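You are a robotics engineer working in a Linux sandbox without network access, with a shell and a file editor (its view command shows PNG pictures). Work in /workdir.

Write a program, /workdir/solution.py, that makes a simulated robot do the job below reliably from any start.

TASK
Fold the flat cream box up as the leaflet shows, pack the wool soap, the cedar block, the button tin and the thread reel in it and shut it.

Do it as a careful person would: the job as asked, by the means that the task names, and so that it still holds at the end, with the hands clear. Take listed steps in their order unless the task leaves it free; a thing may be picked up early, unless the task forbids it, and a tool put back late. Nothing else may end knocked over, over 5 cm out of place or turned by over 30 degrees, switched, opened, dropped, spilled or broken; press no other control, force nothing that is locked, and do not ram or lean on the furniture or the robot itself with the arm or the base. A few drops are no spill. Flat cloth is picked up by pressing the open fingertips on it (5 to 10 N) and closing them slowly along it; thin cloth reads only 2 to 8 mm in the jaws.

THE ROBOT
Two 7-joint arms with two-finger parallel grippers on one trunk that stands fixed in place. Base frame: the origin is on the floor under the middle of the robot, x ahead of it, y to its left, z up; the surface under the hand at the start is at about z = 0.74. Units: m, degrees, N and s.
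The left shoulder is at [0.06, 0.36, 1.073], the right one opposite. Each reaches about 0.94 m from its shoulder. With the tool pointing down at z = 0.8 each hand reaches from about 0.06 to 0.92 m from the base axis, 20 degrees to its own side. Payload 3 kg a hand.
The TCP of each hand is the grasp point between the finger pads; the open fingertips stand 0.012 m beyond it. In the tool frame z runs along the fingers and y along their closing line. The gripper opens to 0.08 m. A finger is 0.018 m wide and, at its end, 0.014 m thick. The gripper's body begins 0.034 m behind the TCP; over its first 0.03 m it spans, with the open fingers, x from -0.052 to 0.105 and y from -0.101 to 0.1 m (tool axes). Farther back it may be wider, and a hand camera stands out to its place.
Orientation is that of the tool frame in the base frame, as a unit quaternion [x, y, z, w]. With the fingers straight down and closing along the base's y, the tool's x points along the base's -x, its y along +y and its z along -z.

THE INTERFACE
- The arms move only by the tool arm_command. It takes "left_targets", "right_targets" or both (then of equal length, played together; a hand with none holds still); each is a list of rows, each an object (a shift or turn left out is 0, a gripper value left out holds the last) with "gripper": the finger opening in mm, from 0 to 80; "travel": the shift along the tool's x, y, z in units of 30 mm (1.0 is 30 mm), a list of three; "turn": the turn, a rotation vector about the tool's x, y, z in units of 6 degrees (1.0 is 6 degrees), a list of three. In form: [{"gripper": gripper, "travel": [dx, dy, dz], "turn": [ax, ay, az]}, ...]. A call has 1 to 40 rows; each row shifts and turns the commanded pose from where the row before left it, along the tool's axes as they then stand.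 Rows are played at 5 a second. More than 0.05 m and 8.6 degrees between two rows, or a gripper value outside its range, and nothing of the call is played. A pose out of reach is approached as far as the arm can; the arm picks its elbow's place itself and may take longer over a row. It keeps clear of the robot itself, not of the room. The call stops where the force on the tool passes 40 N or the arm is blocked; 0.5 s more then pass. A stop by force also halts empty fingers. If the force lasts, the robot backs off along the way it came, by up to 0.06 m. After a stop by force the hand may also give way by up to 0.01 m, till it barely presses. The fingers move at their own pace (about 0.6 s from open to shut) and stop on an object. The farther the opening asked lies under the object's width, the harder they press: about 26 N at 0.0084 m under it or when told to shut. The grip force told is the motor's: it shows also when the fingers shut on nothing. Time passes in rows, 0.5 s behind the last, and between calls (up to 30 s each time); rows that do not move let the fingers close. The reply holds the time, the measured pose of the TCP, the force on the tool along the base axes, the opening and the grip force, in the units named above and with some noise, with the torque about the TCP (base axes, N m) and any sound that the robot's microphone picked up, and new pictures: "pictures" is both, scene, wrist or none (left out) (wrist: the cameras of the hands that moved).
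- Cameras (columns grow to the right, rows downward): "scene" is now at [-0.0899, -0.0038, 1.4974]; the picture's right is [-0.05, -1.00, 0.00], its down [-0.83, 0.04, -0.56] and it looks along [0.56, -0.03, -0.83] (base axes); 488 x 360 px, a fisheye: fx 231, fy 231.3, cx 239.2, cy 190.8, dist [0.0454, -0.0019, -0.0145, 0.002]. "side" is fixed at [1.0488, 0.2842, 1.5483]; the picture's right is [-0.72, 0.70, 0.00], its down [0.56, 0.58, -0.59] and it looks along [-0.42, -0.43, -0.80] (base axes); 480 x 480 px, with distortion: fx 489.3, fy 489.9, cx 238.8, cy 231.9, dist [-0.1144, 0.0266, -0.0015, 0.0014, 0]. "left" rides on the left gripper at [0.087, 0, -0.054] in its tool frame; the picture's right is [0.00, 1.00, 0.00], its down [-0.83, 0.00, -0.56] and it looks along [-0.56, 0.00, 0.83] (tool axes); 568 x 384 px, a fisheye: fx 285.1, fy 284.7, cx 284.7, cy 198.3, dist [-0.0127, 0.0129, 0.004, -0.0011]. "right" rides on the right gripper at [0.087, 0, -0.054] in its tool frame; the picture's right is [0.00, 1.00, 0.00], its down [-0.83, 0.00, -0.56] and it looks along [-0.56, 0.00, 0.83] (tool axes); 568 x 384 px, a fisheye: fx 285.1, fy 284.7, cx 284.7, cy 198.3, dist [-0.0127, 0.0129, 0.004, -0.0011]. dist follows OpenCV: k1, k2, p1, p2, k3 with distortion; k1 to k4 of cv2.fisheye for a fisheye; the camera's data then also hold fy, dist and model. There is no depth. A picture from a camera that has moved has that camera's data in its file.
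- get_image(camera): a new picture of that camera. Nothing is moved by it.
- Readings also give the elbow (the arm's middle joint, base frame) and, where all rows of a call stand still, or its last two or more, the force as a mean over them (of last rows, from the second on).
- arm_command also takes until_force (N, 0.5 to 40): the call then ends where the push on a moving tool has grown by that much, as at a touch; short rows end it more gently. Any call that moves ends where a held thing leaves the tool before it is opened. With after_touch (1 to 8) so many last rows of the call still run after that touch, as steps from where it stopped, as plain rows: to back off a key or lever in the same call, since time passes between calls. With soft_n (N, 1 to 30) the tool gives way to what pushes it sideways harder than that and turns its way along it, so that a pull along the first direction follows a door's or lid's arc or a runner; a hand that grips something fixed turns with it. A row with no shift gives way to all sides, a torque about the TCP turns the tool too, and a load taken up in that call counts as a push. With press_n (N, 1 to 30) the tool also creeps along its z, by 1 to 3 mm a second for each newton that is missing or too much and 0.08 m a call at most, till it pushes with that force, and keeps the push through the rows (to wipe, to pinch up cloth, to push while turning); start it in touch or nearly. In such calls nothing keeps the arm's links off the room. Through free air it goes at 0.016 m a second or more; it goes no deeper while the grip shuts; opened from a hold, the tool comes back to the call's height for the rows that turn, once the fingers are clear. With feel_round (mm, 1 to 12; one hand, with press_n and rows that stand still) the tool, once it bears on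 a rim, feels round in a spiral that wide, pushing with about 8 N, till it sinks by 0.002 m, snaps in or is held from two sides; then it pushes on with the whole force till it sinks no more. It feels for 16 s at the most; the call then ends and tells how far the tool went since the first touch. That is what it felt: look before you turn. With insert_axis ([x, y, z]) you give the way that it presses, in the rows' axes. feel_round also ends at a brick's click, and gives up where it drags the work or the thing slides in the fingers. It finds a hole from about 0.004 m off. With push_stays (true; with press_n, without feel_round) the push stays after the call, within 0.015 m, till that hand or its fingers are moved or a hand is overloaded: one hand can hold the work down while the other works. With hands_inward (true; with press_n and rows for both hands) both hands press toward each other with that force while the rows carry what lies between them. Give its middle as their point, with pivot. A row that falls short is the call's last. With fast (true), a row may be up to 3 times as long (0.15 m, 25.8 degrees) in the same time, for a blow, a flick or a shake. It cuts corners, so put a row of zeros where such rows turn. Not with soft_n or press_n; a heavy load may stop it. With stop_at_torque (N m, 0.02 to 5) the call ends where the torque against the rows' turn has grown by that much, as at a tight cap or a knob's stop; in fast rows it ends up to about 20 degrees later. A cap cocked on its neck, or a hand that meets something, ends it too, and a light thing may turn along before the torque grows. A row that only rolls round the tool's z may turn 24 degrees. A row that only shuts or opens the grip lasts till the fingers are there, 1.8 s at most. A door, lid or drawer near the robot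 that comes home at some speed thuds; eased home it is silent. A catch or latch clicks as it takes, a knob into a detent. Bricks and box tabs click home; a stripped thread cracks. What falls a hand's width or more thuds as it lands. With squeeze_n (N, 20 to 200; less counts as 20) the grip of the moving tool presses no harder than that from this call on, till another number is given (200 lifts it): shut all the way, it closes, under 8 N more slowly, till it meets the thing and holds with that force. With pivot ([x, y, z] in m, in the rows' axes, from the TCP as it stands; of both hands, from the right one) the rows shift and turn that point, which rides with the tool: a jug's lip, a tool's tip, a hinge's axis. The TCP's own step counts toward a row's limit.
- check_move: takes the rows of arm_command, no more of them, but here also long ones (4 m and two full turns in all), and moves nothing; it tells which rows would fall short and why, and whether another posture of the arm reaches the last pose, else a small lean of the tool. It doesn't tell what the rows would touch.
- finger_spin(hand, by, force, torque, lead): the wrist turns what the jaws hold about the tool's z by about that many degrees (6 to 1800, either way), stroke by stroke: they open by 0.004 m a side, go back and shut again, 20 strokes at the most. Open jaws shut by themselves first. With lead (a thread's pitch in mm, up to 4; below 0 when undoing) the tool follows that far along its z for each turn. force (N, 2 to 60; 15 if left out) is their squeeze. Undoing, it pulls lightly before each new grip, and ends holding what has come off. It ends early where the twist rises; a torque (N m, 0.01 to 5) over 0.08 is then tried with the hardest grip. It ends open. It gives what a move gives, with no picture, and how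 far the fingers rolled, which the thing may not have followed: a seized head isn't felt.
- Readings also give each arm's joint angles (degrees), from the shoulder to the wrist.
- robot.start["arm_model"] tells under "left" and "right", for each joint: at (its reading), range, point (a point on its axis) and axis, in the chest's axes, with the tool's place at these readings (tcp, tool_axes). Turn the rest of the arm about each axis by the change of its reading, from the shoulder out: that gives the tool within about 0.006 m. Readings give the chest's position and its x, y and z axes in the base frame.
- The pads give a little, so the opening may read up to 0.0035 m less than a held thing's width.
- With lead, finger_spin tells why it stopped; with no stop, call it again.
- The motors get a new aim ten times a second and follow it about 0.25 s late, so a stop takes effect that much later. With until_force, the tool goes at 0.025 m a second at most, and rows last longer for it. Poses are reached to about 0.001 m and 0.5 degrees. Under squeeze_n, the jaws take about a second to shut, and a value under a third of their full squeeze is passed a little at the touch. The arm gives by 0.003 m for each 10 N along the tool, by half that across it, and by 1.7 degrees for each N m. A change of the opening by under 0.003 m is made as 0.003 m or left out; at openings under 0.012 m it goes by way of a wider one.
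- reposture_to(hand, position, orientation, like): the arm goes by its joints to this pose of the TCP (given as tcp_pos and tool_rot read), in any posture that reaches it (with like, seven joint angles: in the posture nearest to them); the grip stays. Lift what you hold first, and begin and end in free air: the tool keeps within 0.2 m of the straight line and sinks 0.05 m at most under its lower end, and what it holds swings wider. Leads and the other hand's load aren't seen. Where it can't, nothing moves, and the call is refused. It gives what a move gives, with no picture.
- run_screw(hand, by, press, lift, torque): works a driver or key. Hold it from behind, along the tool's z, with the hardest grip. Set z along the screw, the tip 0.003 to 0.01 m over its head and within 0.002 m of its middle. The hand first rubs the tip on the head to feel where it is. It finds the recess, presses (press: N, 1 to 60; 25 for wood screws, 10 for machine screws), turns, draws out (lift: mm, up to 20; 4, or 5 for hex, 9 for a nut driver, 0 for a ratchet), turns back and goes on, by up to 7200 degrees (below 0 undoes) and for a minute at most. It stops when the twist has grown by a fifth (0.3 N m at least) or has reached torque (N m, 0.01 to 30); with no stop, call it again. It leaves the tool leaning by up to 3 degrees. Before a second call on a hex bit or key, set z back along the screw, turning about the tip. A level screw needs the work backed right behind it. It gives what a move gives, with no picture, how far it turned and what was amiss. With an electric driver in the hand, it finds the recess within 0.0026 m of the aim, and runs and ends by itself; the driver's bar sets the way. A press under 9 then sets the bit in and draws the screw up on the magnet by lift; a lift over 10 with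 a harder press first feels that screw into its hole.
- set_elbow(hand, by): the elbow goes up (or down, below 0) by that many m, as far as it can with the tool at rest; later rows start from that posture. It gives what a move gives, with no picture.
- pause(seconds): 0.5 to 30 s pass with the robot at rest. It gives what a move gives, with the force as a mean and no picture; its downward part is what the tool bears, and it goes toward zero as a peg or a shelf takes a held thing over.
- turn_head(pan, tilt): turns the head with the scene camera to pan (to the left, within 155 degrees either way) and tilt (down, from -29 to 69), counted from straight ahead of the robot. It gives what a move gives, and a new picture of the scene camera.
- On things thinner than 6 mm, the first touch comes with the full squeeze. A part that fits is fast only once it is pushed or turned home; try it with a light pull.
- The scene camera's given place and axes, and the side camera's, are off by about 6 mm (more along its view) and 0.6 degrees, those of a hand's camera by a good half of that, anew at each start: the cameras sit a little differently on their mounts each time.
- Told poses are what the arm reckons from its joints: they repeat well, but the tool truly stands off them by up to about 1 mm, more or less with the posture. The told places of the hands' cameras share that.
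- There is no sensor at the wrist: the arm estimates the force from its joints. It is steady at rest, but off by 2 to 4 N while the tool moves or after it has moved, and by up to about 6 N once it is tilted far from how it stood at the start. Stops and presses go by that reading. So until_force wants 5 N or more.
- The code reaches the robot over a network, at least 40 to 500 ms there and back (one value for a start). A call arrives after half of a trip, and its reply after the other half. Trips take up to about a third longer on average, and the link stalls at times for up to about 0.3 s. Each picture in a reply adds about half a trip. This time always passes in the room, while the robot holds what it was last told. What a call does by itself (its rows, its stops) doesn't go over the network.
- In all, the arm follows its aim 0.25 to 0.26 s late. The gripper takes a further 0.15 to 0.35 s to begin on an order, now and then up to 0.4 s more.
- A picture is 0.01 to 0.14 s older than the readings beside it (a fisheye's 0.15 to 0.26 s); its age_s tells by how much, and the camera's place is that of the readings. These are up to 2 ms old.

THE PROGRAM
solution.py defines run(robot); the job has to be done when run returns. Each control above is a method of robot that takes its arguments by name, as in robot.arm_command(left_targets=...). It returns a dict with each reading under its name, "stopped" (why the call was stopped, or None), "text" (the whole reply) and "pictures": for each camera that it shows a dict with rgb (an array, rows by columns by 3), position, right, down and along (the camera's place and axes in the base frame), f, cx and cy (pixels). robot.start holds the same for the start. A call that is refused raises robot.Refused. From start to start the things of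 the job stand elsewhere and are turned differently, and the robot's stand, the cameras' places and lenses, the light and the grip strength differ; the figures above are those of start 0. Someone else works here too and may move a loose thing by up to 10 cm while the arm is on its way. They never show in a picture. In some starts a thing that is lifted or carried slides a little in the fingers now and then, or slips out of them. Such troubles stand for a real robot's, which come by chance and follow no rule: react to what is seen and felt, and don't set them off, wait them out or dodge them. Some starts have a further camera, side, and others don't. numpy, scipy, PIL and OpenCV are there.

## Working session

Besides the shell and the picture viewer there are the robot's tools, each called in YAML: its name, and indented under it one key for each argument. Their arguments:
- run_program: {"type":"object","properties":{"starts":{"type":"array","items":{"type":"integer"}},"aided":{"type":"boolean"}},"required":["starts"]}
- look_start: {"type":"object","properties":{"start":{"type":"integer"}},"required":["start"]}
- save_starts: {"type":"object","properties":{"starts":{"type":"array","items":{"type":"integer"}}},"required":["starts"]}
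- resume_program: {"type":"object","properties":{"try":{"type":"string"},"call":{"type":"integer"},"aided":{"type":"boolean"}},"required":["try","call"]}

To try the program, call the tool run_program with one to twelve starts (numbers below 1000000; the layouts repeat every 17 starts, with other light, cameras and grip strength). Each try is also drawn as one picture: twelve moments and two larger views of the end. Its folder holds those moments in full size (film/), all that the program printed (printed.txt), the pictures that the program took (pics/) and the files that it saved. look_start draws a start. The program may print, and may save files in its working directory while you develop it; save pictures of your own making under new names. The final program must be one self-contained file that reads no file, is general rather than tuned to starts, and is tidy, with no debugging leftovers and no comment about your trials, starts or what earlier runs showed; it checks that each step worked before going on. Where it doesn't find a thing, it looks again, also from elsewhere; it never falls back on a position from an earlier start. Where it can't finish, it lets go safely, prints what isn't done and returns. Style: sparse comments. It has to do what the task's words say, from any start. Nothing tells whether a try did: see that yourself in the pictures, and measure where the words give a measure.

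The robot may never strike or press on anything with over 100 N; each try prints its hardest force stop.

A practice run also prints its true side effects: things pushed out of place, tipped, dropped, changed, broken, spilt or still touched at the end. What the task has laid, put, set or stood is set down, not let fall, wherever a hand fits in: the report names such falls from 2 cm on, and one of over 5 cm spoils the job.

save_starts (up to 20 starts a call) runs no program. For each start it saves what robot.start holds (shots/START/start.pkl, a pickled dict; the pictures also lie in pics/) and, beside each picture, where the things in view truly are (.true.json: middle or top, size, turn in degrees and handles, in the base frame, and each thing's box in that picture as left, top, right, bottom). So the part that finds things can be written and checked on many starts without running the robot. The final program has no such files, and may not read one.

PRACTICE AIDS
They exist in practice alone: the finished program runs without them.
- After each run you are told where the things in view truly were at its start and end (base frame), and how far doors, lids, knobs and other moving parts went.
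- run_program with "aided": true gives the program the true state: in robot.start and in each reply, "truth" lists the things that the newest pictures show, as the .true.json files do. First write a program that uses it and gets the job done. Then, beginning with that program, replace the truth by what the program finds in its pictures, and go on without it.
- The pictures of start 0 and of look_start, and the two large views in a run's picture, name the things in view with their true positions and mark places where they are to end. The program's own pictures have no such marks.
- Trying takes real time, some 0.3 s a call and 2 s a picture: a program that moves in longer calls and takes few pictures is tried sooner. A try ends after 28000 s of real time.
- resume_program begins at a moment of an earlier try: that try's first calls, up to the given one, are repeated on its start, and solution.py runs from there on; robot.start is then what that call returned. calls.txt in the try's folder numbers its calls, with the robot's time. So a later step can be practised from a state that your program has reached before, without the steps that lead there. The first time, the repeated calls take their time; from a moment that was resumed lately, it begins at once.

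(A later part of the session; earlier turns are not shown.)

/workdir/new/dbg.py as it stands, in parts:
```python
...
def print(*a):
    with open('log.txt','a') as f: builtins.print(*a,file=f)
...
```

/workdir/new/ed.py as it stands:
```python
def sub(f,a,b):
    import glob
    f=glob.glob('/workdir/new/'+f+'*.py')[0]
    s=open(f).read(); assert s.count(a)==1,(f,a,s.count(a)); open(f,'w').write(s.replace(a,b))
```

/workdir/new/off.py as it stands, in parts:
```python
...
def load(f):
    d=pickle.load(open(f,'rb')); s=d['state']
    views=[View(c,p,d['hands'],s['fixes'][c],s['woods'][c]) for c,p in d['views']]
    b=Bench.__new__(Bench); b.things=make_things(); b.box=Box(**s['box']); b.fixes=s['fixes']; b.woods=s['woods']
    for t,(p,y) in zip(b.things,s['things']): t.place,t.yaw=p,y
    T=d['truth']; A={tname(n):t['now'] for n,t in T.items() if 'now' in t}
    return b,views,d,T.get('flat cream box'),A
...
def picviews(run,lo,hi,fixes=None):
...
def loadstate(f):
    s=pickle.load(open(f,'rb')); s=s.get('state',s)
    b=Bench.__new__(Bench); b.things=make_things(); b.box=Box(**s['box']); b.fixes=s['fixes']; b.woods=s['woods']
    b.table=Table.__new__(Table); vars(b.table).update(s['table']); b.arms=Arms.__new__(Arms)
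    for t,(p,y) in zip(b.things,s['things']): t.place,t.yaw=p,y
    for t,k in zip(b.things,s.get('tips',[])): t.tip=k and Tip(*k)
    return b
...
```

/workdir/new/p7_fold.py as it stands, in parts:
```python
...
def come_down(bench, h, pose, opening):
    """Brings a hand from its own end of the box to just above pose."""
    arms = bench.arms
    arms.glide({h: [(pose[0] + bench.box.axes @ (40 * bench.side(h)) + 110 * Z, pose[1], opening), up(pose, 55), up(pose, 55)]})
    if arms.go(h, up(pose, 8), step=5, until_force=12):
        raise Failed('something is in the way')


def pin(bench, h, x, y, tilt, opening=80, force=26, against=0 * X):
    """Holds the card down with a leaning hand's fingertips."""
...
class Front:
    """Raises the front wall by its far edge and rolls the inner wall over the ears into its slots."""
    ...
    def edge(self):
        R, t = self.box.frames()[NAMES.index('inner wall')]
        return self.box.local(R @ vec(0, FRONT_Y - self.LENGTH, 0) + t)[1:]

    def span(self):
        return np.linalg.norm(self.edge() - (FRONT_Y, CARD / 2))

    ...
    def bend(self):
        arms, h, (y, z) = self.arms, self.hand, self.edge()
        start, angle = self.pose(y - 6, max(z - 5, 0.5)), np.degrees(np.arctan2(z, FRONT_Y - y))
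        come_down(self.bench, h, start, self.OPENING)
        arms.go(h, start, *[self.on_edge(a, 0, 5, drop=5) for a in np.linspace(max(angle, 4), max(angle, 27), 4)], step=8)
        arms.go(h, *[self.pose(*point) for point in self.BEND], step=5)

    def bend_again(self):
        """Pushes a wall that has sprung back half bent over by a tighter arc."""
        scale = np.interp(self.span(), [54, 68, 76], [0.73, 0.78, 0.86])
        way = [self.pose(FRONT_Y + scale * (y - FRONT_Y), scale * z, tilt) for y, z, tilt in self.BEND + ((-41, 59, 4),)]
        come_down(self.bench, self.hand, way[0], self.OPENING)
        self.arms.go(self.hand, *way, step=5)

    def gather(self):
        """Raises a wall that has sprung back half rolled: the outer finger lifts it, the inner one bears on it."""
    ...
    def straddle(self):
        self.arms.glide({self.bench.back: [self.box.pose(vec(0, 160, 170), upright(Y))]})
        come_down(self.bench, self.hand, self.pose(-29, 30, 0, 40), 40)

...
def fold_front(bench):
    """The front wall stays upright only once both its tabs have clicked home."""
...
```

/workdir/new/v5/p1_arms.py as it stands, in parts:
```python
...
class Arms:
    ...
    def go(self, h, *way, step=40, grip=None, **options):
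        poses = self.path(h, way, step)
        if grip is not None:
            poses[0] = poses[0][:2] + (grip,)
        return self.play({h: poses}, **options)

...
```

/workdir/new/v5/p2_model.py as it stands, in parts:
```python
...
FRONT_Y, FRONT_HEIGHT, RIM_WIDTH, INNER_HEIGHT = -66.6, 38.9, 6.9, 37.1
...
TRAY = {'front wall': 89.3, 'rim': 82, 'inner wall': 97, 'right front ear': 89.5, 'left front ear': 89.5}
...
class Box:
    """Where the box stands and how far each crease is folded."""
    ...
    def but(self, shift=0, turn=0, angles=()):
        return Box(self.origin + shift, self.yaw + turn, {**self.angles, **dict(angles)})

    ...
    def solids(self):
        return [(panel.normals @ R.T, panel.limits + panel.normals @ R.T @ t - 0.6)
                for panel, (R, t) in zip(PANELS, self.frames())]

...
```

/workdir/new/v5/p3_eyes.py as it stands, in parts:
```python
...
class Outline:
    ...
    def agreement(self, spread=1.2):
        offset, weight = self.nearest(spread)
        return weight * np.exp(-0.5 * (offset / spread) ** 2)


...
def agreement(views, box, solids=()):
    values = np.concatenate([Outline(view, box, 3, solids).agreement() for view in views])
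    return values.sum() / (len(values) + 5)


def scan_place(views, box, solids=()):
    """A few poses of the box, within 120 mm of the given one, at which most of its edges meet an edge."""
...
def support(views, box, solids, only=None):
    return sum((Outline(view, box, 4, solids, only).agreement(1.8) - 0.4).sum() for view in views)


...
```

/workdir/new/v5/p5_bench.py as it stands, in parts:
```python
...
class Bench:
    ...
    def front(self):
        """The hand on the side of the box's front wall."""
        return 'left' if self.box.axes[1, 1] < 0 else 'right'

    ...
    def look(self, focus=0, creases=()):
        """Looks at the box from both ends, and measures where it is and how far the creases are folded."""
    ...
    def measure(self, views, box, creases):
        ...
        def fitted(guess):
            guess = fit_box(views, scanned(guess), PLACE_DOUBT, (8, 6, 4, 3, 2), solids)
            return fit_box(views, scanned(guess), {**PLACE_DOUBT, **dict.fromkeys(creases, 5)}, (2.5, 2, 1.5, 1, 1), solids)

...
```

resume_program:
  try: "174_start142"
  call: 260
  aided: true

```text
start 142: the program ran to its end; ended at 458 s after 18 calls; force stops 0; side effects: none; picture: runs/183_start142/film.png
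truly, at the start (base frame, m): flat cream box middle [0.642, 0.014, 0.741], turned 157.0 degrees; wool soap middle [0.834, 0.102, 0.749], turned 171.0 degrees; flat cream box inside top [0.641, 0.012, 0.743], turned 157.0 degrees; cedar block middle [0.825, -0.099, 0.749], turned 134.0 degrees; button tin middle [0.393, 0.032, 0.749], turned 109.0 degrees; thread reel middle [0.484, 0.082, 0.75], turned 93.0 degrees; flat cream box lid flap middle [0.547, -0.211, 0.741], turned to 0.0 degrees (shut 90.0, open 0.0); flat cream box right front ear middle [0.583, 0.133, 0.741], turned to -0.0 degrees (shut 90.0, open 0.0); box leaflet middle [0.616, -0.431, 0.873], turned -165.0 degrees; flat cream box lid middle [0.577, -0.141, 0.741], turned to -0.0 degrees (shut 90.0, open 0.0); flat cream box right lid wing middle [0.492, -0.107, 0.741], turned to 0.0 degrees (shut 90.0, open 0.0); flat cream box left lid wing middle [0.66, -0.178, 0.741], turned to 0.0 degrees (shut 90.0, open 0.0); flat cream box right side middle [0.549, 0.053, 0.741], turned to 0.0 degrees (shut 90.0, open 0.0); flat cream box inner wall middle [0.693, 0.135, 0.741], turned to 0.0 degrees (shut 90.0, open 0.0); flat cream box wall top middle [0.685, 0.114, 0.741], turned to -0.0 degrees (shut 90.0, open 0.0); flat cream box front wall middle [0.676, 0.093, 0.741], turned to -0.0 degrees (shut 90.0, open 0.0)
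truly, at the end (base frame, m): flat cream box middle [0.581, 0.052, 0.741], turned 178.0 degrees; wool soap middle [0.834, 0.102, 0.749], turned 171.0 degrees; flat cream box inside top [0.581, 0.051, 0.743], turned 178.0 degrees; cedar block middle [0.825, -0.099, 0.749], turned 134.0 degrees; button tin middle [0.38, -0.046, 0.749], turned 104.0 degrees; thread reel middle [0.385, 0.103, 0.75], turned 93.0 degrees; flat cream box wall top middle [0.584, 0.116, 0.781], turned to 75.9 degrees (shut 90.0, open 0.0); flat cream box inner wall middle [0.584, 0.112, 0.763], turned to 102.7 degrees (shut 90.0, open 0.0); flat cream box front wall middle [0.584, 0.119, 0.761], turned to 89.4 degrees (shut 90.0, open 0.0); flat cream box right front ear middle [0.527, 0.118, 0.761], turned to 89.5 degrees (shut 90.0, open 0.0); flat cream box left front ear middle [0.642, 0.113, 0.761], turned to 89.5 degrees (shut 90.0, open 0.0); flat cream box back wall middle [0.578, -0.034, 0.742], turned to 0.0 degrees (shut 90.0, open 0.0); flat cream box lid middle [0.574, -0.115, 0.742], turned to -0.0 degrees (shut 90.0, open 0.0); flat cream box right back ear middle [0.519, -0.009, 0.761], turned to 88.0 degrees (shut 90.0, open 0.0); flat cream box left back ear middle [0.638, -0.014, 0.761], turned to 88.2 degrees (shut 90.0, open 0.0); flat cream box right side middle [0.5, 0.056, 0.761], turned to 89.5 degrees (shut 90.0, open 0.0)
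truly, parts that move: flat cream box lid flap turns from 90 (shut) to 0 (open) degrees: 0 at the start, 0 to 0 on the way, 0 at the end; flat cream box right front ear turns from 90 (shut) to 0 (open) degrees: -0 at the start, -0 to 90.2 on the way, 89.5 at the end; flat cream box lid turns from 90 (shut) to 0 (open) degrees: -0 at the start, -0.5 to 0.8 on the way, -0 at the end; flat cream box right lid wing turns from 90 (shut) to 0 (open) degrees: 0 at the start, 0 to 0 on the way, 0 at the end; flat cream box left lid wing turns from 90 (shut) to 0 (open) degrees: 0 at the start, 0 to 0 on the way, 0 at the end; flat cream box right side turns from 90 (shut) to 0 (open) degrees: 0 at the start, 0 to 90.4 on the way, 89.5 at the end; flat cream box inner wall turns from 90 (shut) to 0 (open) degrees: 0 at the start, 0 to 108.7 on the way, 102.7 at the end; flat cream box wall top turns from 90 (shut) to 0 (open) degrees: -0 at the start, -0 to 98.5 on the way, 75.9 at the end
```

```bash
cd /workdir/new && ./tr "gather|bend|roll|latch" 24 | cut -c1-170
```

```text
14:59:40
=== 183_start142
  front1 278  | H265; H266; H267; H268
   
262 439 roll L[-0.9 -55.8 23 ] lag[-0.8 0.2 10 ] F[2 -1 22] 
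263 440 roll L[-1 -56.2 22.7] lag[-0.9 2.4 9.7] F[1 4 21] 
264 442 roll L[-0.4 -62.4 13.3] lag[-0.4 -1.4 0.3] F[0 1 0] 
265 443 roll L[-0.5 -57 8.4] lag[0 0 0] F[0 0 1] 
266 444 roll L[-0.1 -58.4 8.4] lag[0 0 0] F[0 0 1] 
267 445 roll L[0 -59.6 8 ] lag[0 0 0] F[-1 1 -0] 
268 447 roll L[0.2 -62 7.8] lag[0 0 0] F[0 1 -1] 
269 447 roll L[0.2 -62.1 7.7] lag[0.2 0.4 -0.3] F[0 1 -1] 
270 449 latch L[0.4 -62.8 3.2] lag[-0.6 0.1 4 ] F[1 0 9] 
271 450 latch L[0.3 -62.8 3.2] lag[-1.3 0.4 7.2] F[3 -1 16] 
272 450 latch L[0.3 -62.8 3.1] lag[-1.8 0.6 9.5] F[2 -2 22] 
273 451 latch L[0.3 -62.8 3.1] lag[-2.2 0.8 11.1] F[5 0 25] 
274 452 latch L[0.2 -62.8 3 ] lag[-2.5 0.8 11.8] F[6 -1 27] 
275 454 latch L[0 -62.7 3.4] lag[0 -0.3 0.4] F[0 1 2] 
276 455 latch L[-0.1 -62.3 3.3] lag[0 0.1 0.3] F[-1 -1 1] 
277 457 latch L[-0.1 -62.3 70.5] lag[0 0.1 0.5] F[-1 0 -0] 
```

```bash
cd /workdir/new && grep -h -E "roll|latch" ../runs/183*/trace.txt | grep -o " g[0-9]* " | tr -d '\n'; echo; grep -h -E "roll|latch" ../runs/175*/trace.txt | grep -o " g[0-9]* " | tr -d '\n'; echo; grep -n "def support" -A12 p3_eyes.py p4_find.py | cut -d- -f3-; cat > o20.py <<'E'
from off import *
s=pickle.load(open('/workdir/runs/174_start142/state_241.pkl','rb'))
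C={'front wall': (0, 93), 'rim': (0, 100), 'inner wall': (0, 110)}
b=loadstate('/workdir/runs/174_start142/state_241.pkl')
G=[{},TRAY]+[dict(zip(C,a)) for a in ((48,55,20),(42,55,55))]
def show(views,box):
    best=None
    for g in G:
        f=b.measure(views,box.but(angles=g),C); su=support(views,f,b.solids())
        print('   ',round(su),round(agreement(views,f),2),f.origin[:2],[round(f.angles[k]) for k in C],round(Front.span(type('F',(),dict(edge=lambda s:Front.edge(s),box=f))())))
        if not best or su>best[0]: best=su,f
    return best[1]
box=b.box
for n in (280,312,341,371,638):
    views,_=picviews('174_start142',n,n+1,s['fixes'])
    for v in views: v.wood[:]=s['woods'][v.camera]
    print(n); box=show(views,next(scan_place(views,box if n<600 else Box((592,-124,740.3),178,box.angles))))
E
python3 o20.py
```

```text
 g28  g33  g36  g26  g21  g15  g10  g9  g9  g9  g9  g9  g9  g9  g60  g60 
 g0  g41  g38  g38  g34  g31  g28  g28  g28  g22  g9  g10  g9  g9  g60  g60 
p3_eyes.py:183:def support(views, box, solids, only=None):
    return sum((Outline(view, box, 4, solids, only).agreement(1.8) - 0.4).sum() for view in views)


def scan_crease(views, box, name, angles, solids):
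    """The box with one crease at the angle where the most of what it carries meets an edge."""
    return max((box.but(angles={name: angle}) for angle in angles), key=lambda guess: support(views, guess, solids, CARRIED[name]))


280Traceback (most recent call last):
  File "/workdir/new/o20.py", line 17, in <module>
    print(n); box=show(views,next(scan_place(views,box if n<600 else Box((592,-124,740.3),178,box.angles))))
                  ~~~~^^^^^^^^^^^^^^^^^^^^^^^^^^^^^^^^^^^^^^^^^^^^^^^^^^^^^^^^^^^^^^^^^^^^^^^^^^^^^^^^^^^^^^
  File "/workdir/new/o20.py", line 10, in show
    print('   ',round(su),round(agreement(views,f),2),f.origin[:2],[round(f.angles[k]) for k in C],round(Front.span(type('F',(),dict(edge=lambda s:Front.edge(s),box=f))())))
                                                                                                         ~~~~~~~~~~^^^^^^^^^^^^^^^^^^^^^^^^^^^^^^^^^^^^^^^^^^^^^^^^^^^^^^^^
  File "<string>", line 1654, in span
  File "/workdir/new/o20.py", line 10, in <lambda>
    print('   ',round(su),round(agreement(views,f),2),f.origin[:2],[round(f.angles[k]) for k in C],round(Front.span(type('F',(),dict(edge=lambda s:Front.edge(s),box=f))())))
                                                                                                                                                   ~~~~~~~~~~^^^
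  File "<string>", line 1651, in edge
AttributeError: 'F' object has no attribute 'LENGTH'
```

```bash
cd /workdir/new && sed -i "s/box=f))())))/box=f,LENGTH=Front.LENGTH))())))/" o20.py && python3 o20.py
```

```text
280
    282 0.72 [580.8  54.9] [12, 0, 0] 83
    210 0.62 [581.2  57. ] [96, 57, 19] 67
    209 0.62 [581.2  56.9] [96, 54, 22] 67
    184 0.63 [581.1  57.2] [84, 19, 97] 47
312
    189 0.62 [582.6  51.5] [3, 0, 0] 83
    299 0.8 [582.5  51.4] [53, 45, 26] 70
    298 0.8 [582.5  51.2] [52, 49, 22] 70
    280 0.77 [582.5  51.4] [51, 18, 57] 68
341
    286 0.79 [582.   25.3] [53, 44, 28] 69
    282 0.78 [582.   25.3] [53, 60, 10] 70
    285 0.79 [582.   25.2] [52, 49, 22] 69
    258 0.75 [582.   25.3] [54, 17, 56] 69
371
    300 0.82 [581.9   8.7] [52, 44, 30] 68
    297 0.81 [581.9   8.8] [51, 65, 6] 68
    298 0.81 [581.9   8.7] [52, 55, 19] 68
    269 0.77 [581.9   8.7] [54, 21, 53] 68
638
    272 0.75 [ 592.3 -122.9] [56, 46, 31] 68
    294 0.8 [ 592.2 -123. ] [55, 0, 81] 64
    269 0.74 [ 592.3 -123. ] [54, 58, 19] 67
    302 0.8 [ 592.2 -122.9] [52, 25, 58] 64
```

```bash
cd /workdir/new && python3 - <<'E'
from ed import sub
sub('p2',"""SPRUNG_OPEN =""","""HALF_ROLLED = {'front wall': 48, 'rim': 55, 'inner wall': 20}
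SPRUNG_OPEN =""")
sub('p5',"""        if 'lid' not in creases:
            return fitted(box)
""","""        if 'rim' in creases:
            return max(fitted(box), fitted(box.but(angles=HALF_ROLLED)), key=lambda fit: support(views, fit, solids))
        if 'lid' not in creases:
            return fitted(box)
""")
sub('p7',"""    def roll(self, first):
        arms, h, holder = self.arms, self.hand, self.bench.back
        p, R = arms.pose(holder)
        arms.go(holder, *[(p + self.box.axes @ step, R) for step in ((0, 0, 4), (0, 35, 8), (0, 70, 70))], step=20)
        for inner, z, outer in self.ROLL[first:]:
""","""    def unpin(self):
        p, R = self.arms.pose(self.bench.back)
        self.arms.go(self.bench.back, *[(p + self.box.axes @ step, R) for step in ((0, 0, 4), (0, 35, 8), (0, 70, 70))], step=20)

    def roll(self, first, last=None):
        arms, h = self.arms, self.hand
        for inner, z, outer in self.ROLL[first:last]:
""")
sub('p7',"""        if angles['front wall'] <= 84:
            pin(bench, bench.back, 0, 52, 24, 0, 24)
        if front.edge()[1] < 5 and angles['front wall'] < 30:
            return front.lift()
        if angles['front wall'] > 84:
            pinches.append(count)
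            front.straddle()
            front.roll(6)
        elif front.span() > 76:
            front.bend()
            front.roll(0)
        elif front.span() > 54:
            front.bend_again()
            front.roll(2)
        else:
            front.gather()
            front.roll(5)
""","""        if front.edge()[1] < 5 and angles['front wall'] < 30:
            return front.lift()
        if angles['front wall'] > 84:
            pinches.append(count)
            front.straddle()
        elif front.span() > 76:
            front.bend()
        elif front.span() > 54:
            front.bend_again()
        else:
            front.gather()
""")
sub('p7',"""    def lift(self):
        arms, h = self.arms, self.hand
        start = self.pose(FRONT_Y - self.LENGTH - 5, 0, -3)
""","""    def pin_floor(self):
        pin(self.bench, self.bench.back, 0, 52, 24, 0, 24)

    def pin_lid(self):
        pin(self.bench, self.bench.back, 0, 125, 12, force=22)

    def lift(self):
        arms, h = self.arms, self.hand
        start = self.pose(FRONT_Y - self.LENGTH - 5, 0, -3)
        self.pin_floor()
""")
sub('p7',"""np.degrees(np.arctan2(z, FRONT_Y - y))
""","""np.degrees(np.arctan2(z, FRONT_Y - y))
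        self.pin_floor()
""")
sub('p7',"""        arms.go(h, *[self.pose(*point) for point in self.BEND], step=5)
""","""        arms.go(h, *[self.pose(*point) for point in self.BEND], step=5)
        self.unpin()
        self.roll(0)
""")
sub('p7',"""        come_down(self.bench, self.hand, way[0], self.OPENING)
        self.arms.go(self.hand, *way, step=5)
""","""        self.pin_lid()
        come_down(self.bench, self.hand, way[0], self.OPENING)
        self.arms.go(self.hand, *way, step=5)
        self.roll(1, 5)
        self.unpin(0)
        self.roll(5)
""")
sub('p7',"""        come_down(self.bench, self.hand, way[0], way[0][2])
        for pose in way:
            self.arms.go(self.hand, pose, step=4)
""","""        self.pin_floor()
        come_down(self.bench, self.hand, way[0], way[0][2])
        for pose in way:
            self.arms.go(self.hand, pose, step=4)
        self.unpin()
        self.roll(5)
""")
sub('p7',"""    def unpin(self):
        p, R = self.arms.pose(self.bench.back)
        self.arms.go(self.bench.back, *[(p + self.box.axes @ step, R) for step in ((0, 0, 4), (0, 35, 8), (0, 70, 70))], step=20)
""","""    def unpin(self, away=70):
        holder = self.bench.back
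        p, R = self.arms.pose(holder)
        self.arms.go(holder, *[(p + self.box.axes @ step, R) for step in ((0, 0, 4), (0, away / 2, 8), (0, away, 70))], step=20)
""")
sub('p7',"""        come_down(self.bench, self.hand, self.pose(-29, 30, 0, 40), 40)
""","""        come_down(self.bench, self.hand, self.pose(-29, 30, 0, 40), 40)
        self.roll(6)
""")
E
cat > extra.py <<'E'
def front2(bench):
    bench.look(-30,{'front wall': (0, 93), 'rim': (0, 100), 'inner wall': (0, 110)})
    r=Front.roll
    def roll(*a):
        PICS[0]=['left','right']
        try: r(*a)
        finally: PICS[0]=None
    Front.roll=roll
    fold_front(bench)
STAGES=[front2]
E
./bld 174_start142 271 front2 front2
```

```text
(no output)
```

resume_program:
  try: "174_start142"
  call: 271
  aided: true

```text
start 142: the program ran to its end; ended at 518 s after 64 calls; force stops 0; side effects: none; picture: runs/184_start142/film.png
truly, at the start (base frame, m): flat cream box middle [0.642, 0.014, 0.741], turned 157.0 degrees; wool soap middle [0.834, 0.102, 0.749], turned 171.0 degrees; flat cream box inside top [0.641, 0.012, 0.743], turned 157.0 degrees; cedar block middle [0.825, -0.099, 0.749], turned 134.0 degrees; button tin middle [0.393, 0.032, 0.749], turned 109.0 degrees; thread reel middle [0.484, 0.082, 0.75], turned 93.0 degrees; flat cream box lid flap middle [0.547, -0.211, 0.741], turned to 0.0 degrees (shut 90.0, open 0.0); flat cream box right front ear middle [0.583, 0.133, 0.741], turned to -0.0 degrees (shut 90.0, open 0.0); box leaflet middle [0.616, -0.431, 0.873], turned -165.0 degrees; flat cream box lid middle [0.577, -0.141, 0.741], turned to -0.0 degrees (shut 90.0, open 0.0); flat cream box right lid wing middle [0.492, -0.107, 0.741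], turned to 0.0 degrees (shut 90.0, open 0.0); flat cream box left lid wing middle [0.66, -0.178, 0.741], turned to 0.0 degrees (shut 90.0, open 0.0); flat cream box right side middle [0.549, 0.053, 0.741], turned to 0.0 degrees (shut 90.0, open 0.0); flat cream box inner wall middle [0.693, 0.135, 0.741], turned to 0.0 degrees (shut 90.0, open 0.0); flat cream box wall top middle [0.685, 0.114, 0.741], turned to -0.0 degrees (shut 90.0, open 0.0); flat cream box front wall middle [0.676, 0.093, 0.741], turned to -0.0 degrees (shut 90.0, open 0.0)
truly, at the end (base frame, m): flat cream box middle [0.583, 0.051, 0.742], turned 178.0 degrees; wool soap middle [0.834, 0.102, 0.749], turned 171.0 degrees; flat cream box inside top [0.583, 0.049, 0.743], turned 178.0 degrees; cedar block middle [0.825, -0.099, 0.749], turned 134.0 degrees; button tin middle [0.38, -0.046, 0.749], turned 104.0 degrees; thread reel middle [0.385, 0.103, 0.75], turned 93.0 degrees; flat cream box wall top middle [0.585, 0.114, 0.781], turned to 82.5 degrees (shut 90.0, open 0.0); flat cream box right back ear middle [0.521, -0.011, 0.761], turned to 88.1 degrees (shut 90.0, open 0.0); flat cream box left back ear middle [0.64, -0.015, 0.761], turned to 88.4 degrees (shut 90.0, open 0.0); flat cream box front wall middle [0.586, 0.118, 0.761], turned to 89.2 degrees (shut 90.0, open 0.0); flat cream box inner wall middle [0.585, 0.111, 0.762], turned to 96.4 degrees (shut 90.0, open 0.0); flat cream box back wall middle [0.579, -0.035, 0.742], turned to -0.0 degrees (shut 90.0, open 0.0); flat cream box left front ear middle [0.643, 0.112, 0.761], turned to 89.5 degrees (shut 90.0, open 0.0); flat cream box right side middle [0.501, 0.054, 0.761], turned to 89.8 degrees (shut 90.0, open 0.0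); flat cream box left side middle [0.665, 0.047, 0.761], turned to 88.6 degrees (shut 90.0, open 0.0); flat cream box lid middle [0.576, -0.116, 0.742], turned to 0.0 degrees (shut 90.0, open 0.0)
truly, parts that move: flat cream box lid flap turns from 90 (shut) to 0 (open) degrees: 0 at the start, 0 to 0 on the way, 0 at the end; flat cream box right front ear turns from 90 (shut) to 0 (open) degrees: -0 at the start, -0 to 90 on the way, 89.5 at the end; flat cream box lid turns from 90 (shut) to 0 (open) degrees: -0 at the start, -0.1 to -0 on the way, 0 at the end; flat cream box right lid wing turns from 90 (shut) to 0 (open) degrees: 0 at the start, 0 to 0.1 on the way, 0.1 at the end; flat cream box left lid wing turns from 90 (shut) to 0 (open) degrees: 0 at the start, 0 to 0.1 on the way, 0.1 at the end; flat cream box right side turns from 90 (shut) to 0 (open) degrees: 0 at the start, 0 to 90.2 on the way, 89.8 at the end; flat cream box inner wall turns from 90 (shut) to 0 (open) degrees: 0 at the start, 0 to 107.7 on the way, 96.4 at the end; flat cream box wall top turns from 90 (shut) to 0 (open) degrees: -0 at the start, -0 to 98.1 on the way, 82.5 at the end
```

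```bash
cd /workdir/new && ./tr "gather|bend|roll|latch" 22 | cut -c1-170
```

```text
15:04:29
=== 184_start142
  front2 335  | 275 front=52; H311; NOTE 314 click, click; 335 front=91
   
285 474 bend_again L[0.5 -81.2 44.7] lag[0.4 -0.3 0.3] F[0 -2 4] r F[2 4 22] 
286 477 roll<roll L[0.4 -66.3 45.9] lag[0.4 -0.9 -1.1] F[0 0 2] r F[2 4 22] | [0.3 1.3] 0 front=81 rim=75
289 478 roll<roll L[0.1 -62.2 40.5] lag[0.1 -0.7 -0.5] F[-2 0 4] r F[2 4 22] | [0.3 1.3] 0 front=85 rim=83
292 480 roll<roll L[0.8 -59.4 33.4] lag[0.9 -0.5 0.4] F[-2 0 4] r F[2 4 22] | [0.3 1.3] 0 front=86 inner=27 rim=94
295 482 roll<roll L[0.9 -57.1 27.6] lag[1 0.3 1.6] F[-1 1 7] r F[2 4 22] | [0.3 1.3] 0 front=88 inner=34 rim=98
298 484 unpin<bend_again R[-1.2 117.3 74.9] lag[-0.4 0.5 0.1] F[-2 1 -1] 
299 485 roll<roll L[0.6 -55.3 20 ] lag[0.7 0.6 1 ] F[0 2 6] | [0.4 -0.7] 0 front=88 inner=42 rim=98
302 487 roll<roll L[-0.1 -55.8 14.1] lag[-0.1 0.2 1.1] F[0 2 6] | [0.4 -1.7] 0 front=88 inner=48 rim=98
305 488 roll<roll L[0.2 -56.6 7.7] lag[0.2 -0.6 -0.3] F[0 1 4] | [0.5 -3.7] 0 front=88 inner=52 rim=98
308 490 roll<roll L[0.2 -58.6 6.7] lag[0.2 -0.7 -1.3] F[-1 2 1] | [0.4 -1.7] 0 front=88 inner=73 rim=88
311 492 roll<roll L[-0.1 -60.4 6.5] lag[0 0 0] F[-1 0 2] | [0.3 1.3] 1 front=89 inner=100 rim=79
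314 494 roll<roll L[-0.3 -61.5 8.9] lag[-0.2 0.5 0.9] F[-1 1 2] | [0.3 0.3] 1 front=89 inner=97 rim=82
317 496 roll<roll L[-0.1 -61.8 8.9] lag[-0.1 0.7 0.9] F[-2 1 2] | [0.3 0.3] 1 front=90 inner=98 rim=83
320 498 latch L[-0.6 -61.6 8.7] lag[-0.5 0.9 5.7] F[3 -1 14] 
321 500 latch L[-0.6 -61.7 8.7] lag[-0.5 0.8 5.7] F[-2 1 2] 
322 502 latch L[0.2 -62.1 70.8] lag[0.3 0.4 0.8] F[-1 0 0] 
```

```bash
cd /workdir/new && cat > o21.py <<'E'
from off import *
from multiprocessing import Pool
def one(f):
    try: d=pickle.load(open(f,'rb'))
    except Exception: return
    if 'rim' not in d['creases']: return
    try: b,views,d,T,A=load(f)
    except Exception as e: return
    if 'front wall' not in A: return
    for t in b.things: t.tip=None
    fit=b.measure(views,b.box,d['creases'])
    return f.split('/')[-2][:14]+f[-8:-4],round(A['front wall']),round(fit.angles['front wall']),round(agreement(views,fit),2)
fs=[f for f in sorted(glob.glob('/workdir/runs/*/look_*.pkl')) if int(f.split('/')[-2].split('_')[0])>95]
R=[r for r in Pool(6).map(one,fs,8) if r]
print(len(R),[r for r in R if abs(r[1]-r[2])>5])
E
timeout 550 python3 o21.py; cat p6_move.py | sed -n '1,185p'
```

```text
165 [('096_start17_268', 51, 28, np.float64(0.24)), ('096_start17_339', 42, 33, np.float64(0.34))]
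# ---------------------------------------------------------------- carrying things

WORK_ZONES = ((163, -135, 230), (90, -235, 385))


class Grasp:
    """A way to hold a thing: the hand, its camera's bearing from the thing's length, and its lean.

    A tipped thing is set down with another lean, which lays it flat or nearly so.
    """

    def __init__(self, thing, h, turn, tilt, slack):
        self.thing, self.hand, self.turn, self.tilt = thing, h, turn, tilt
        self.width = thing.size[int(abs(wrap(turn, 180)) < 45)]
        skew = 0 if thing.round else abs(wrap(turn, 90))
        self.opening = min(80, self.width + slack + 0.6 * skew)
        self.rise, flat = 0, tilt
        if thing.tip:
            angle = thing.tip.angle * cs(turn - thing.tip.turn)[0]
            depths = thing.size[[2, thing.tip.turn // 90]] / 2 / (np.abs(cs(angle)) + 1e-6)
            self.rise, flat = thing.tip.middle + depths.min() - thing.size[2], wrap(tilt - angle + 14, 180) - 14
        self.last_tilt = np.clip(flat, -47, 19)
        self.cost = abs(tilt) + 1.2 * skew + 0.3 * self.width - 5 * slack + 1.5 * abs(flat - self.last_tilt)

    def pose(self, place, yaw, last=False):
        camera, (tilt, rise) = rot(Z, yaw + self.turn) @ X, (self.last_tilt, 0) if last else (self.tilt, self.rise)
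        R = lean(camera, tilt) @ upright(camera)
        return place + (5 + rise + np.abs(cs(tilt)) @ (8, 8.5)) * Z - 4 * R[:, 2], R

    def strain(self, pose):
        """How awkward a pose is for the arm."""
        room, turn = leeway({self.hand: pose}), bearing(self.hand, pose[1])
        reach = pose[0] - SHOULDER[self.hand]
        inward = np.degrees(np.arctan2(-reach @ OUTWARD[self.hand], reach[0]))
        if room < 6 or not -112 - min(inward, 30) < turn < 140:
            return np.inf
        return 0.4 * max(0, 45 - room) - 0.01 * room + 0.03 * abs(turn)


def hover(pose, distance=80):
    return pose[0] - distance * pose[1][:, 2], pose[1]


def level_with(pose, other):
    return up(pose, other[0][2] - pose[0][2])


def find_way(bench, grasp, goal, yaw):
    """The hand's poses on the lowest clear way to above the goal, or None."""
    thing, box = grasp.thing, bench.box
    x, y, _ = box.local(thing.place)
    aside = np.sign(x) * max(abs(x), 175)
    for lift in (10, 28, 49):
        for vias in ([], [(x, 20)], [(aside, y), (aside, 20)]):
            poses = [grasp.pose(box.world((*via, lift)), thing.yaw) for via in [(x, y)] + vias]
            poses += [level_with(grasp.pose(goal, yaw, last), poses[0]) for last in (False, True)]
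            rows = bench.arms.path(grasp.hand, poses, 8, poses[0])
            body = (thing.body() + box.world((x, y, lift)) - poses[0][0]) @ poses[0][1]
            if (max(map(grasp.strain, poses)) < np.inf and bench.gap(np.vstack([body @ R.T + p for p, R in rows]), thing) > 4.5
                    and bench.clearance(grasp.hand, rows[::2], grasp.width, thing) > 6):
                return poses[1:]


def rated_grasps(bench, thing, packing):
    """The grasps that the thing can be taken with where it lies, each with its cost."""
    turns = range(0, 180, 30) if thing.round else [0] if packing else (0, 15, 30, 72, 90, 108, 150, 165)
    turns = [thing.tip.turn] if thing.tip else turns
    tilts = (0, -10, -19, 10) + (() if packing else (-29, -38, -47, 19))
    for h, turn, tilt in itertools.product(HANDS, np.r_[turns, np.add(turns, 180)], tilts):
        for slack in (22, 10):
            grasp = Grasp(thing, h, turn, tilt, slack)
            start = grasp.pose(thing.place, thing.yaw)
            cost = grasp.cost + grasp.strain(start) + 12 * sum(start[1][:, 0] @ camera > 0.8 for camera in thing.snags)
            room = bench.clearance(h, [start], grasp.opening, thing) if cost < np.inf else 0
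            if room > slack / 11 and bench.clearance(h, [hover(start, 45), hover(start), up(hover(start), 60)], 80, thing) > 2:
                yield cost + 2 * max(0, 15 - room), grasp
                break


def plan_carry(bench, thing, goals, cameras=None, suits=None):
    """The easiest way to the first goal that has one; cameras tells, by hand, how the hand may face there."""
    grasps = list(rated_grasps(bench, thing, bool(cameras)))
    for goal in goals:
        options = []
        for cost, grasp in grasps:
            if cameras:
                yaws = [np.degrees(np.arctan2(c[1], c[0])) - grasp.turn for c in cameras[grasp.hand]]
            else:
                yaws = thing.yaw + vec(0, -30, 30, -60, 60, -90, 90)
            for yaw in yaws:
                askew = 0.03 * abs(wrap(yaw - thing.yaw)) + 0.25 * abs(wrap(yaw, 180)) * (not thing.round)
                options.append((cost + askew + grasp.strain(grasp.pose(goal, yaw, True)), grasp, yaw))
        clear = ((grasp, yaw) for cost, grasp, yaw in sorted(options, key=lambda option: option[0]) if cost < np.inf
                 and bench.clearance(grasp.hand, [grasp.pose(goal, yaw, True)], 0 if cameras else grasp.opening, thing) > 2
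                 and (not suits or suits(*goal, yaw)))
        for grasp, yaw in itertools.islice(clear, 6):
            way = find_way(bench, grasp, goal, yaw)
            if way:
                return goal, yaw, grasp, way


def sight(bench, thing, views, reach):
    """Finds a thing anew; tells whether it was about where it was expected."""
    def unmoved():
        thing.yaw = yaw + wrap(thing.yaw - yaw, 180) * (not thing.round)
        return np.linalg.norm(thing.place - place) < 14 and abs(thing.yaw - yaw) < 18

    place, yaw = thing.place, thing.yaw
    thing.place, thing.yaw, quality = thing.fit(views, place, reach, bench.solids(thing) + bench.box.solids())
    if quality > thing.sure and unmoved():
        return True
    thing.place, thing.yaw = place, yaw
    bench.inspect(thing)
    return not thing.tip and unmoved()


def carry(bench, thing, goal, yaw, grasp, way):
    """Takes a thing to goal; after any mishap it only finds out where and how the thing then lies."""
    arms, h, above = bench.arms, grasp.hand, hover(grasp.pose(thing.place, thing.yaw))
    thing.snags.append(above[1][:, 0])
    bench.fly({**IDLE, h: above})
    if not thing.tip and not sight(bench, thing, bench.pictures([h]), 110):
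        return
    if np.linalg.norm(arms.aim[h][0] - above[0]) > 10:
        bench.fly({**IDLE, h: above})
    start, end = grasp.pose(thing.place, thing.yaw), grasp.pose(goal, yaw, True)
    arms.go(h, hover(start, 45), hover(start, 45), step=15, grip=grasp.opening)
    if arms.go(h, start, step=5, until_force=12):
        arms.go(h, hover(start), step=15)
        return bench.inspect(thing)
    arms.go(h, start, grip=0)
    try:
        if arms.opening(h) < 12:
            raise Failed('nothing in the fingers')
        arms.go(h, level_with(start, way[0]), step=10, carrying=True)
        arms.go(h, *way, step=22, carrying=True)
        thing.snags = []
    except Failed as trouble:
        print('%s: %s' % (thing.name, trouble))
    if arms.opening(h) > 12:
        arms.go(h, level_with(arms.aim[h], up(end, -1)), step=5, until_force=8, carrying=True)
    arrived = not thing.tip and np.linalg.norm(arms.pose(h)[0] - end[0]) < 5
    thing.place, thing.yaw = goal + (arms.aim[h][0] - end[0]) * (1, 1, 0), yaw * (not thing.round)
    arms.go(h, arms.aim[h], grip=max(arms.opening(h), grasp.width) + 8)
    arms.go(h, hover(arms.aim[h]), step=14)
    arms.go(h, arms.aim[h], grip=80)
    if arrived:
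        sight(bench, thing, bench.pictures([h]), 60)
    else:
        bench.inspect(thing)


def plan_drag(bench, thing):
    """The hand, and its poses at both ends of a pull with the outer edge of one fingertip."""
    axes, half, options = rot(Z, thing.yaw), thing.size / 2, []
    for h, turn, tilt, inset in itertools.product(HANDS, (-40, -30, -20, 20, 30, 40), (-38, -46, -52), (16, 12, 9)):
        back, finger = unit((SHOULDER[h] - thing.place) * (1, 1, 0)), np.sign(turn)
        camera = rot(Z, turn) @ -back
        spot = axes @ (np.clip(back @ axes * (1 if thing.round else 3), -1, 1) * (half - inset)) + thing.size * Z
        R = rot(camera, 10 * finger) @ lean(camera, tilt) @ upright(camera)
        start = thing.place + spot - R @ vec(-8, 52 * finger, TIP), R
        end = start[0] - (stretch(thing.place) - 820) * X, R
        reach, room = leeway({h: start}), bench.clearance(h, [start, end], 80, thing)
        if min(reach, room) > -8 and bench.table.top[tuple(cell_of(thing.place + end[0] - start[0]))]:
            options.append((min(reach, 6) + 0.5 * min(room, 12) + 0.7 * inset + 0.2 * tilt, (h, start, end)))
    if not options:
        raise Failed('the %s is out of reach' % thing.name)
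    return max(options, key=lambda option: option[0])[1]


def drag(bench, thing):
    """Draws a thing that lies beyond every grasp nearer under a fingertip."""
    arms, (h, start, end) = bench.arms, plan_drag(bench, thing)
    bench.fly({**IDLE, h: up(end, 60)})
    seen_at = thing.place
    if not sight(bench, thing, bench.pictures([h]), 110) or np.linalg.norm(arms.aim[h][0] - up(end, 60)[0]) > 10:
        return
    start = start[0] + thing.place - seen_at, start[1]
    for height, step in ((12, 10), (-3, 3)):
        with contextlib.suppress(OutOfReach):
            arms.go(h, up(start, height), up(start, height), step=step)
    arms.go(h, up(end, -3), step=5)
    arms.go(h, up(end, 15), hover(up(end, 15)), step=10)
    thing.place = thing.place + end[0] - start[0]
    sight(bench, thing, bench.pictures([h]), 60)
```

```bash
cd /workdir/runs/174_start156; ls pics | grep png | tail -75 | sed 's/.png//' | tr '\n' ' '; echo; grep -v arm_command calls.txt | tail -80 | awk '{printf "%s:%s:%s ", $1,$2,substr($4,1,3)}'
```

```text
284_right 288_left 289_right 310_left 311_right 335_left 336_right 356_left 357_right 382_left 383_right 409_left 410_right 415_left 426_left 433_left 434_right 465_left 466_right 470_left 481_left 488_left 489_right 496_right 507_right 514_left 515_right 519_left 533_left 534_right 538_scene 539_scene 540_left 541_right 545_left 546_right 550_left 561_left 562_right 566_scene 567_scene 568_left 569_right 573_left 574_right 578_left 588_left 594_left 595_right 612_left 613_right 617_scene 618_scene 619_left 620_right 624_left 625_right 640_left 641_right 645_scene 646_scene 647_left 648_right 652_scene 653_scene 654_left 655_right 659_scene 660_scene 661_left 662_right 666_scene 667_scene 668_left 669_right 
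338:550.3:get 356:581.7:pau 363:592.4:get 364:592.5:get 369:600.1:get 379:614.5:get 386:625.9:get 387:626.0:get 403:668.4:pau 415:683.1:rep 416:683.1:get 417:683.3:get 421:689.5:get 431:707.0:get 437:716.6:rep 438:716.7:get 439:716.8:get 442:723.1:set 444:725.7:set 446:727.7:get 456:746.5:get 462:756.6:rep 463:756.7:get 464:756.8:get 468:764.2:get 481:783.4:get 482:783.5:get 485:789.1:rep 486:790.2:tur 487:790.3:get 488:790.4:get 489:790.5:get 493:798.8:get 494:799.0:get 498:808.3:get 509:825.1:get 510:825.3:get 513:830.1:rep 514:831.2:tur 515:831.3:get 516:831.4:get 517:831.5:get 521:838.5:get 522:838.7:get 526:849.1:get 536:866.4:get 542:872.6:get 543:872.7:get 558:898.9:rep 559:899.0:get 560:899.1:get 563:904.0:rep 564:905.1:tur 565:905.2:get 566:905.3:get 567:905.5:get 571:913.3:get 572:913.5:get 587:939.2:get 588:939.3:get 591:944.1:rep 592:945.1:tur 593:945.3:get 594:945.4:get 595:945.5:get 598:953.4:rep 599:954.5:tur 600:954.6:get 601:954.8:get 602:954.9:get 605:965.2:rep 606:966.3:tur 607:966.4:get 608:966.6:get 609:966.7:get 612:974.8:rep 613:975.9:tur 614:976.0:get 615:976.1:get 616:976.3:get 
```

```bash
cd /workdir/runs/174_start156/pics; python3 - <<'E'
import cv2,glob,numpy as np
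fs=['%03d_left.png'%n for n in (519,533,550,594,624,640)]
im=[cv2.putText(cv2.imread(f)[:,70:500].copy(),f,(5,20),0,0.6,(0,255,255),2) for f in fs]
cv2.imwrite('/workdir/v156.png',np.vstack([np.hstack(im[:3]),np.hstack(im[3:])]))
E
```

```text
(no output)
```

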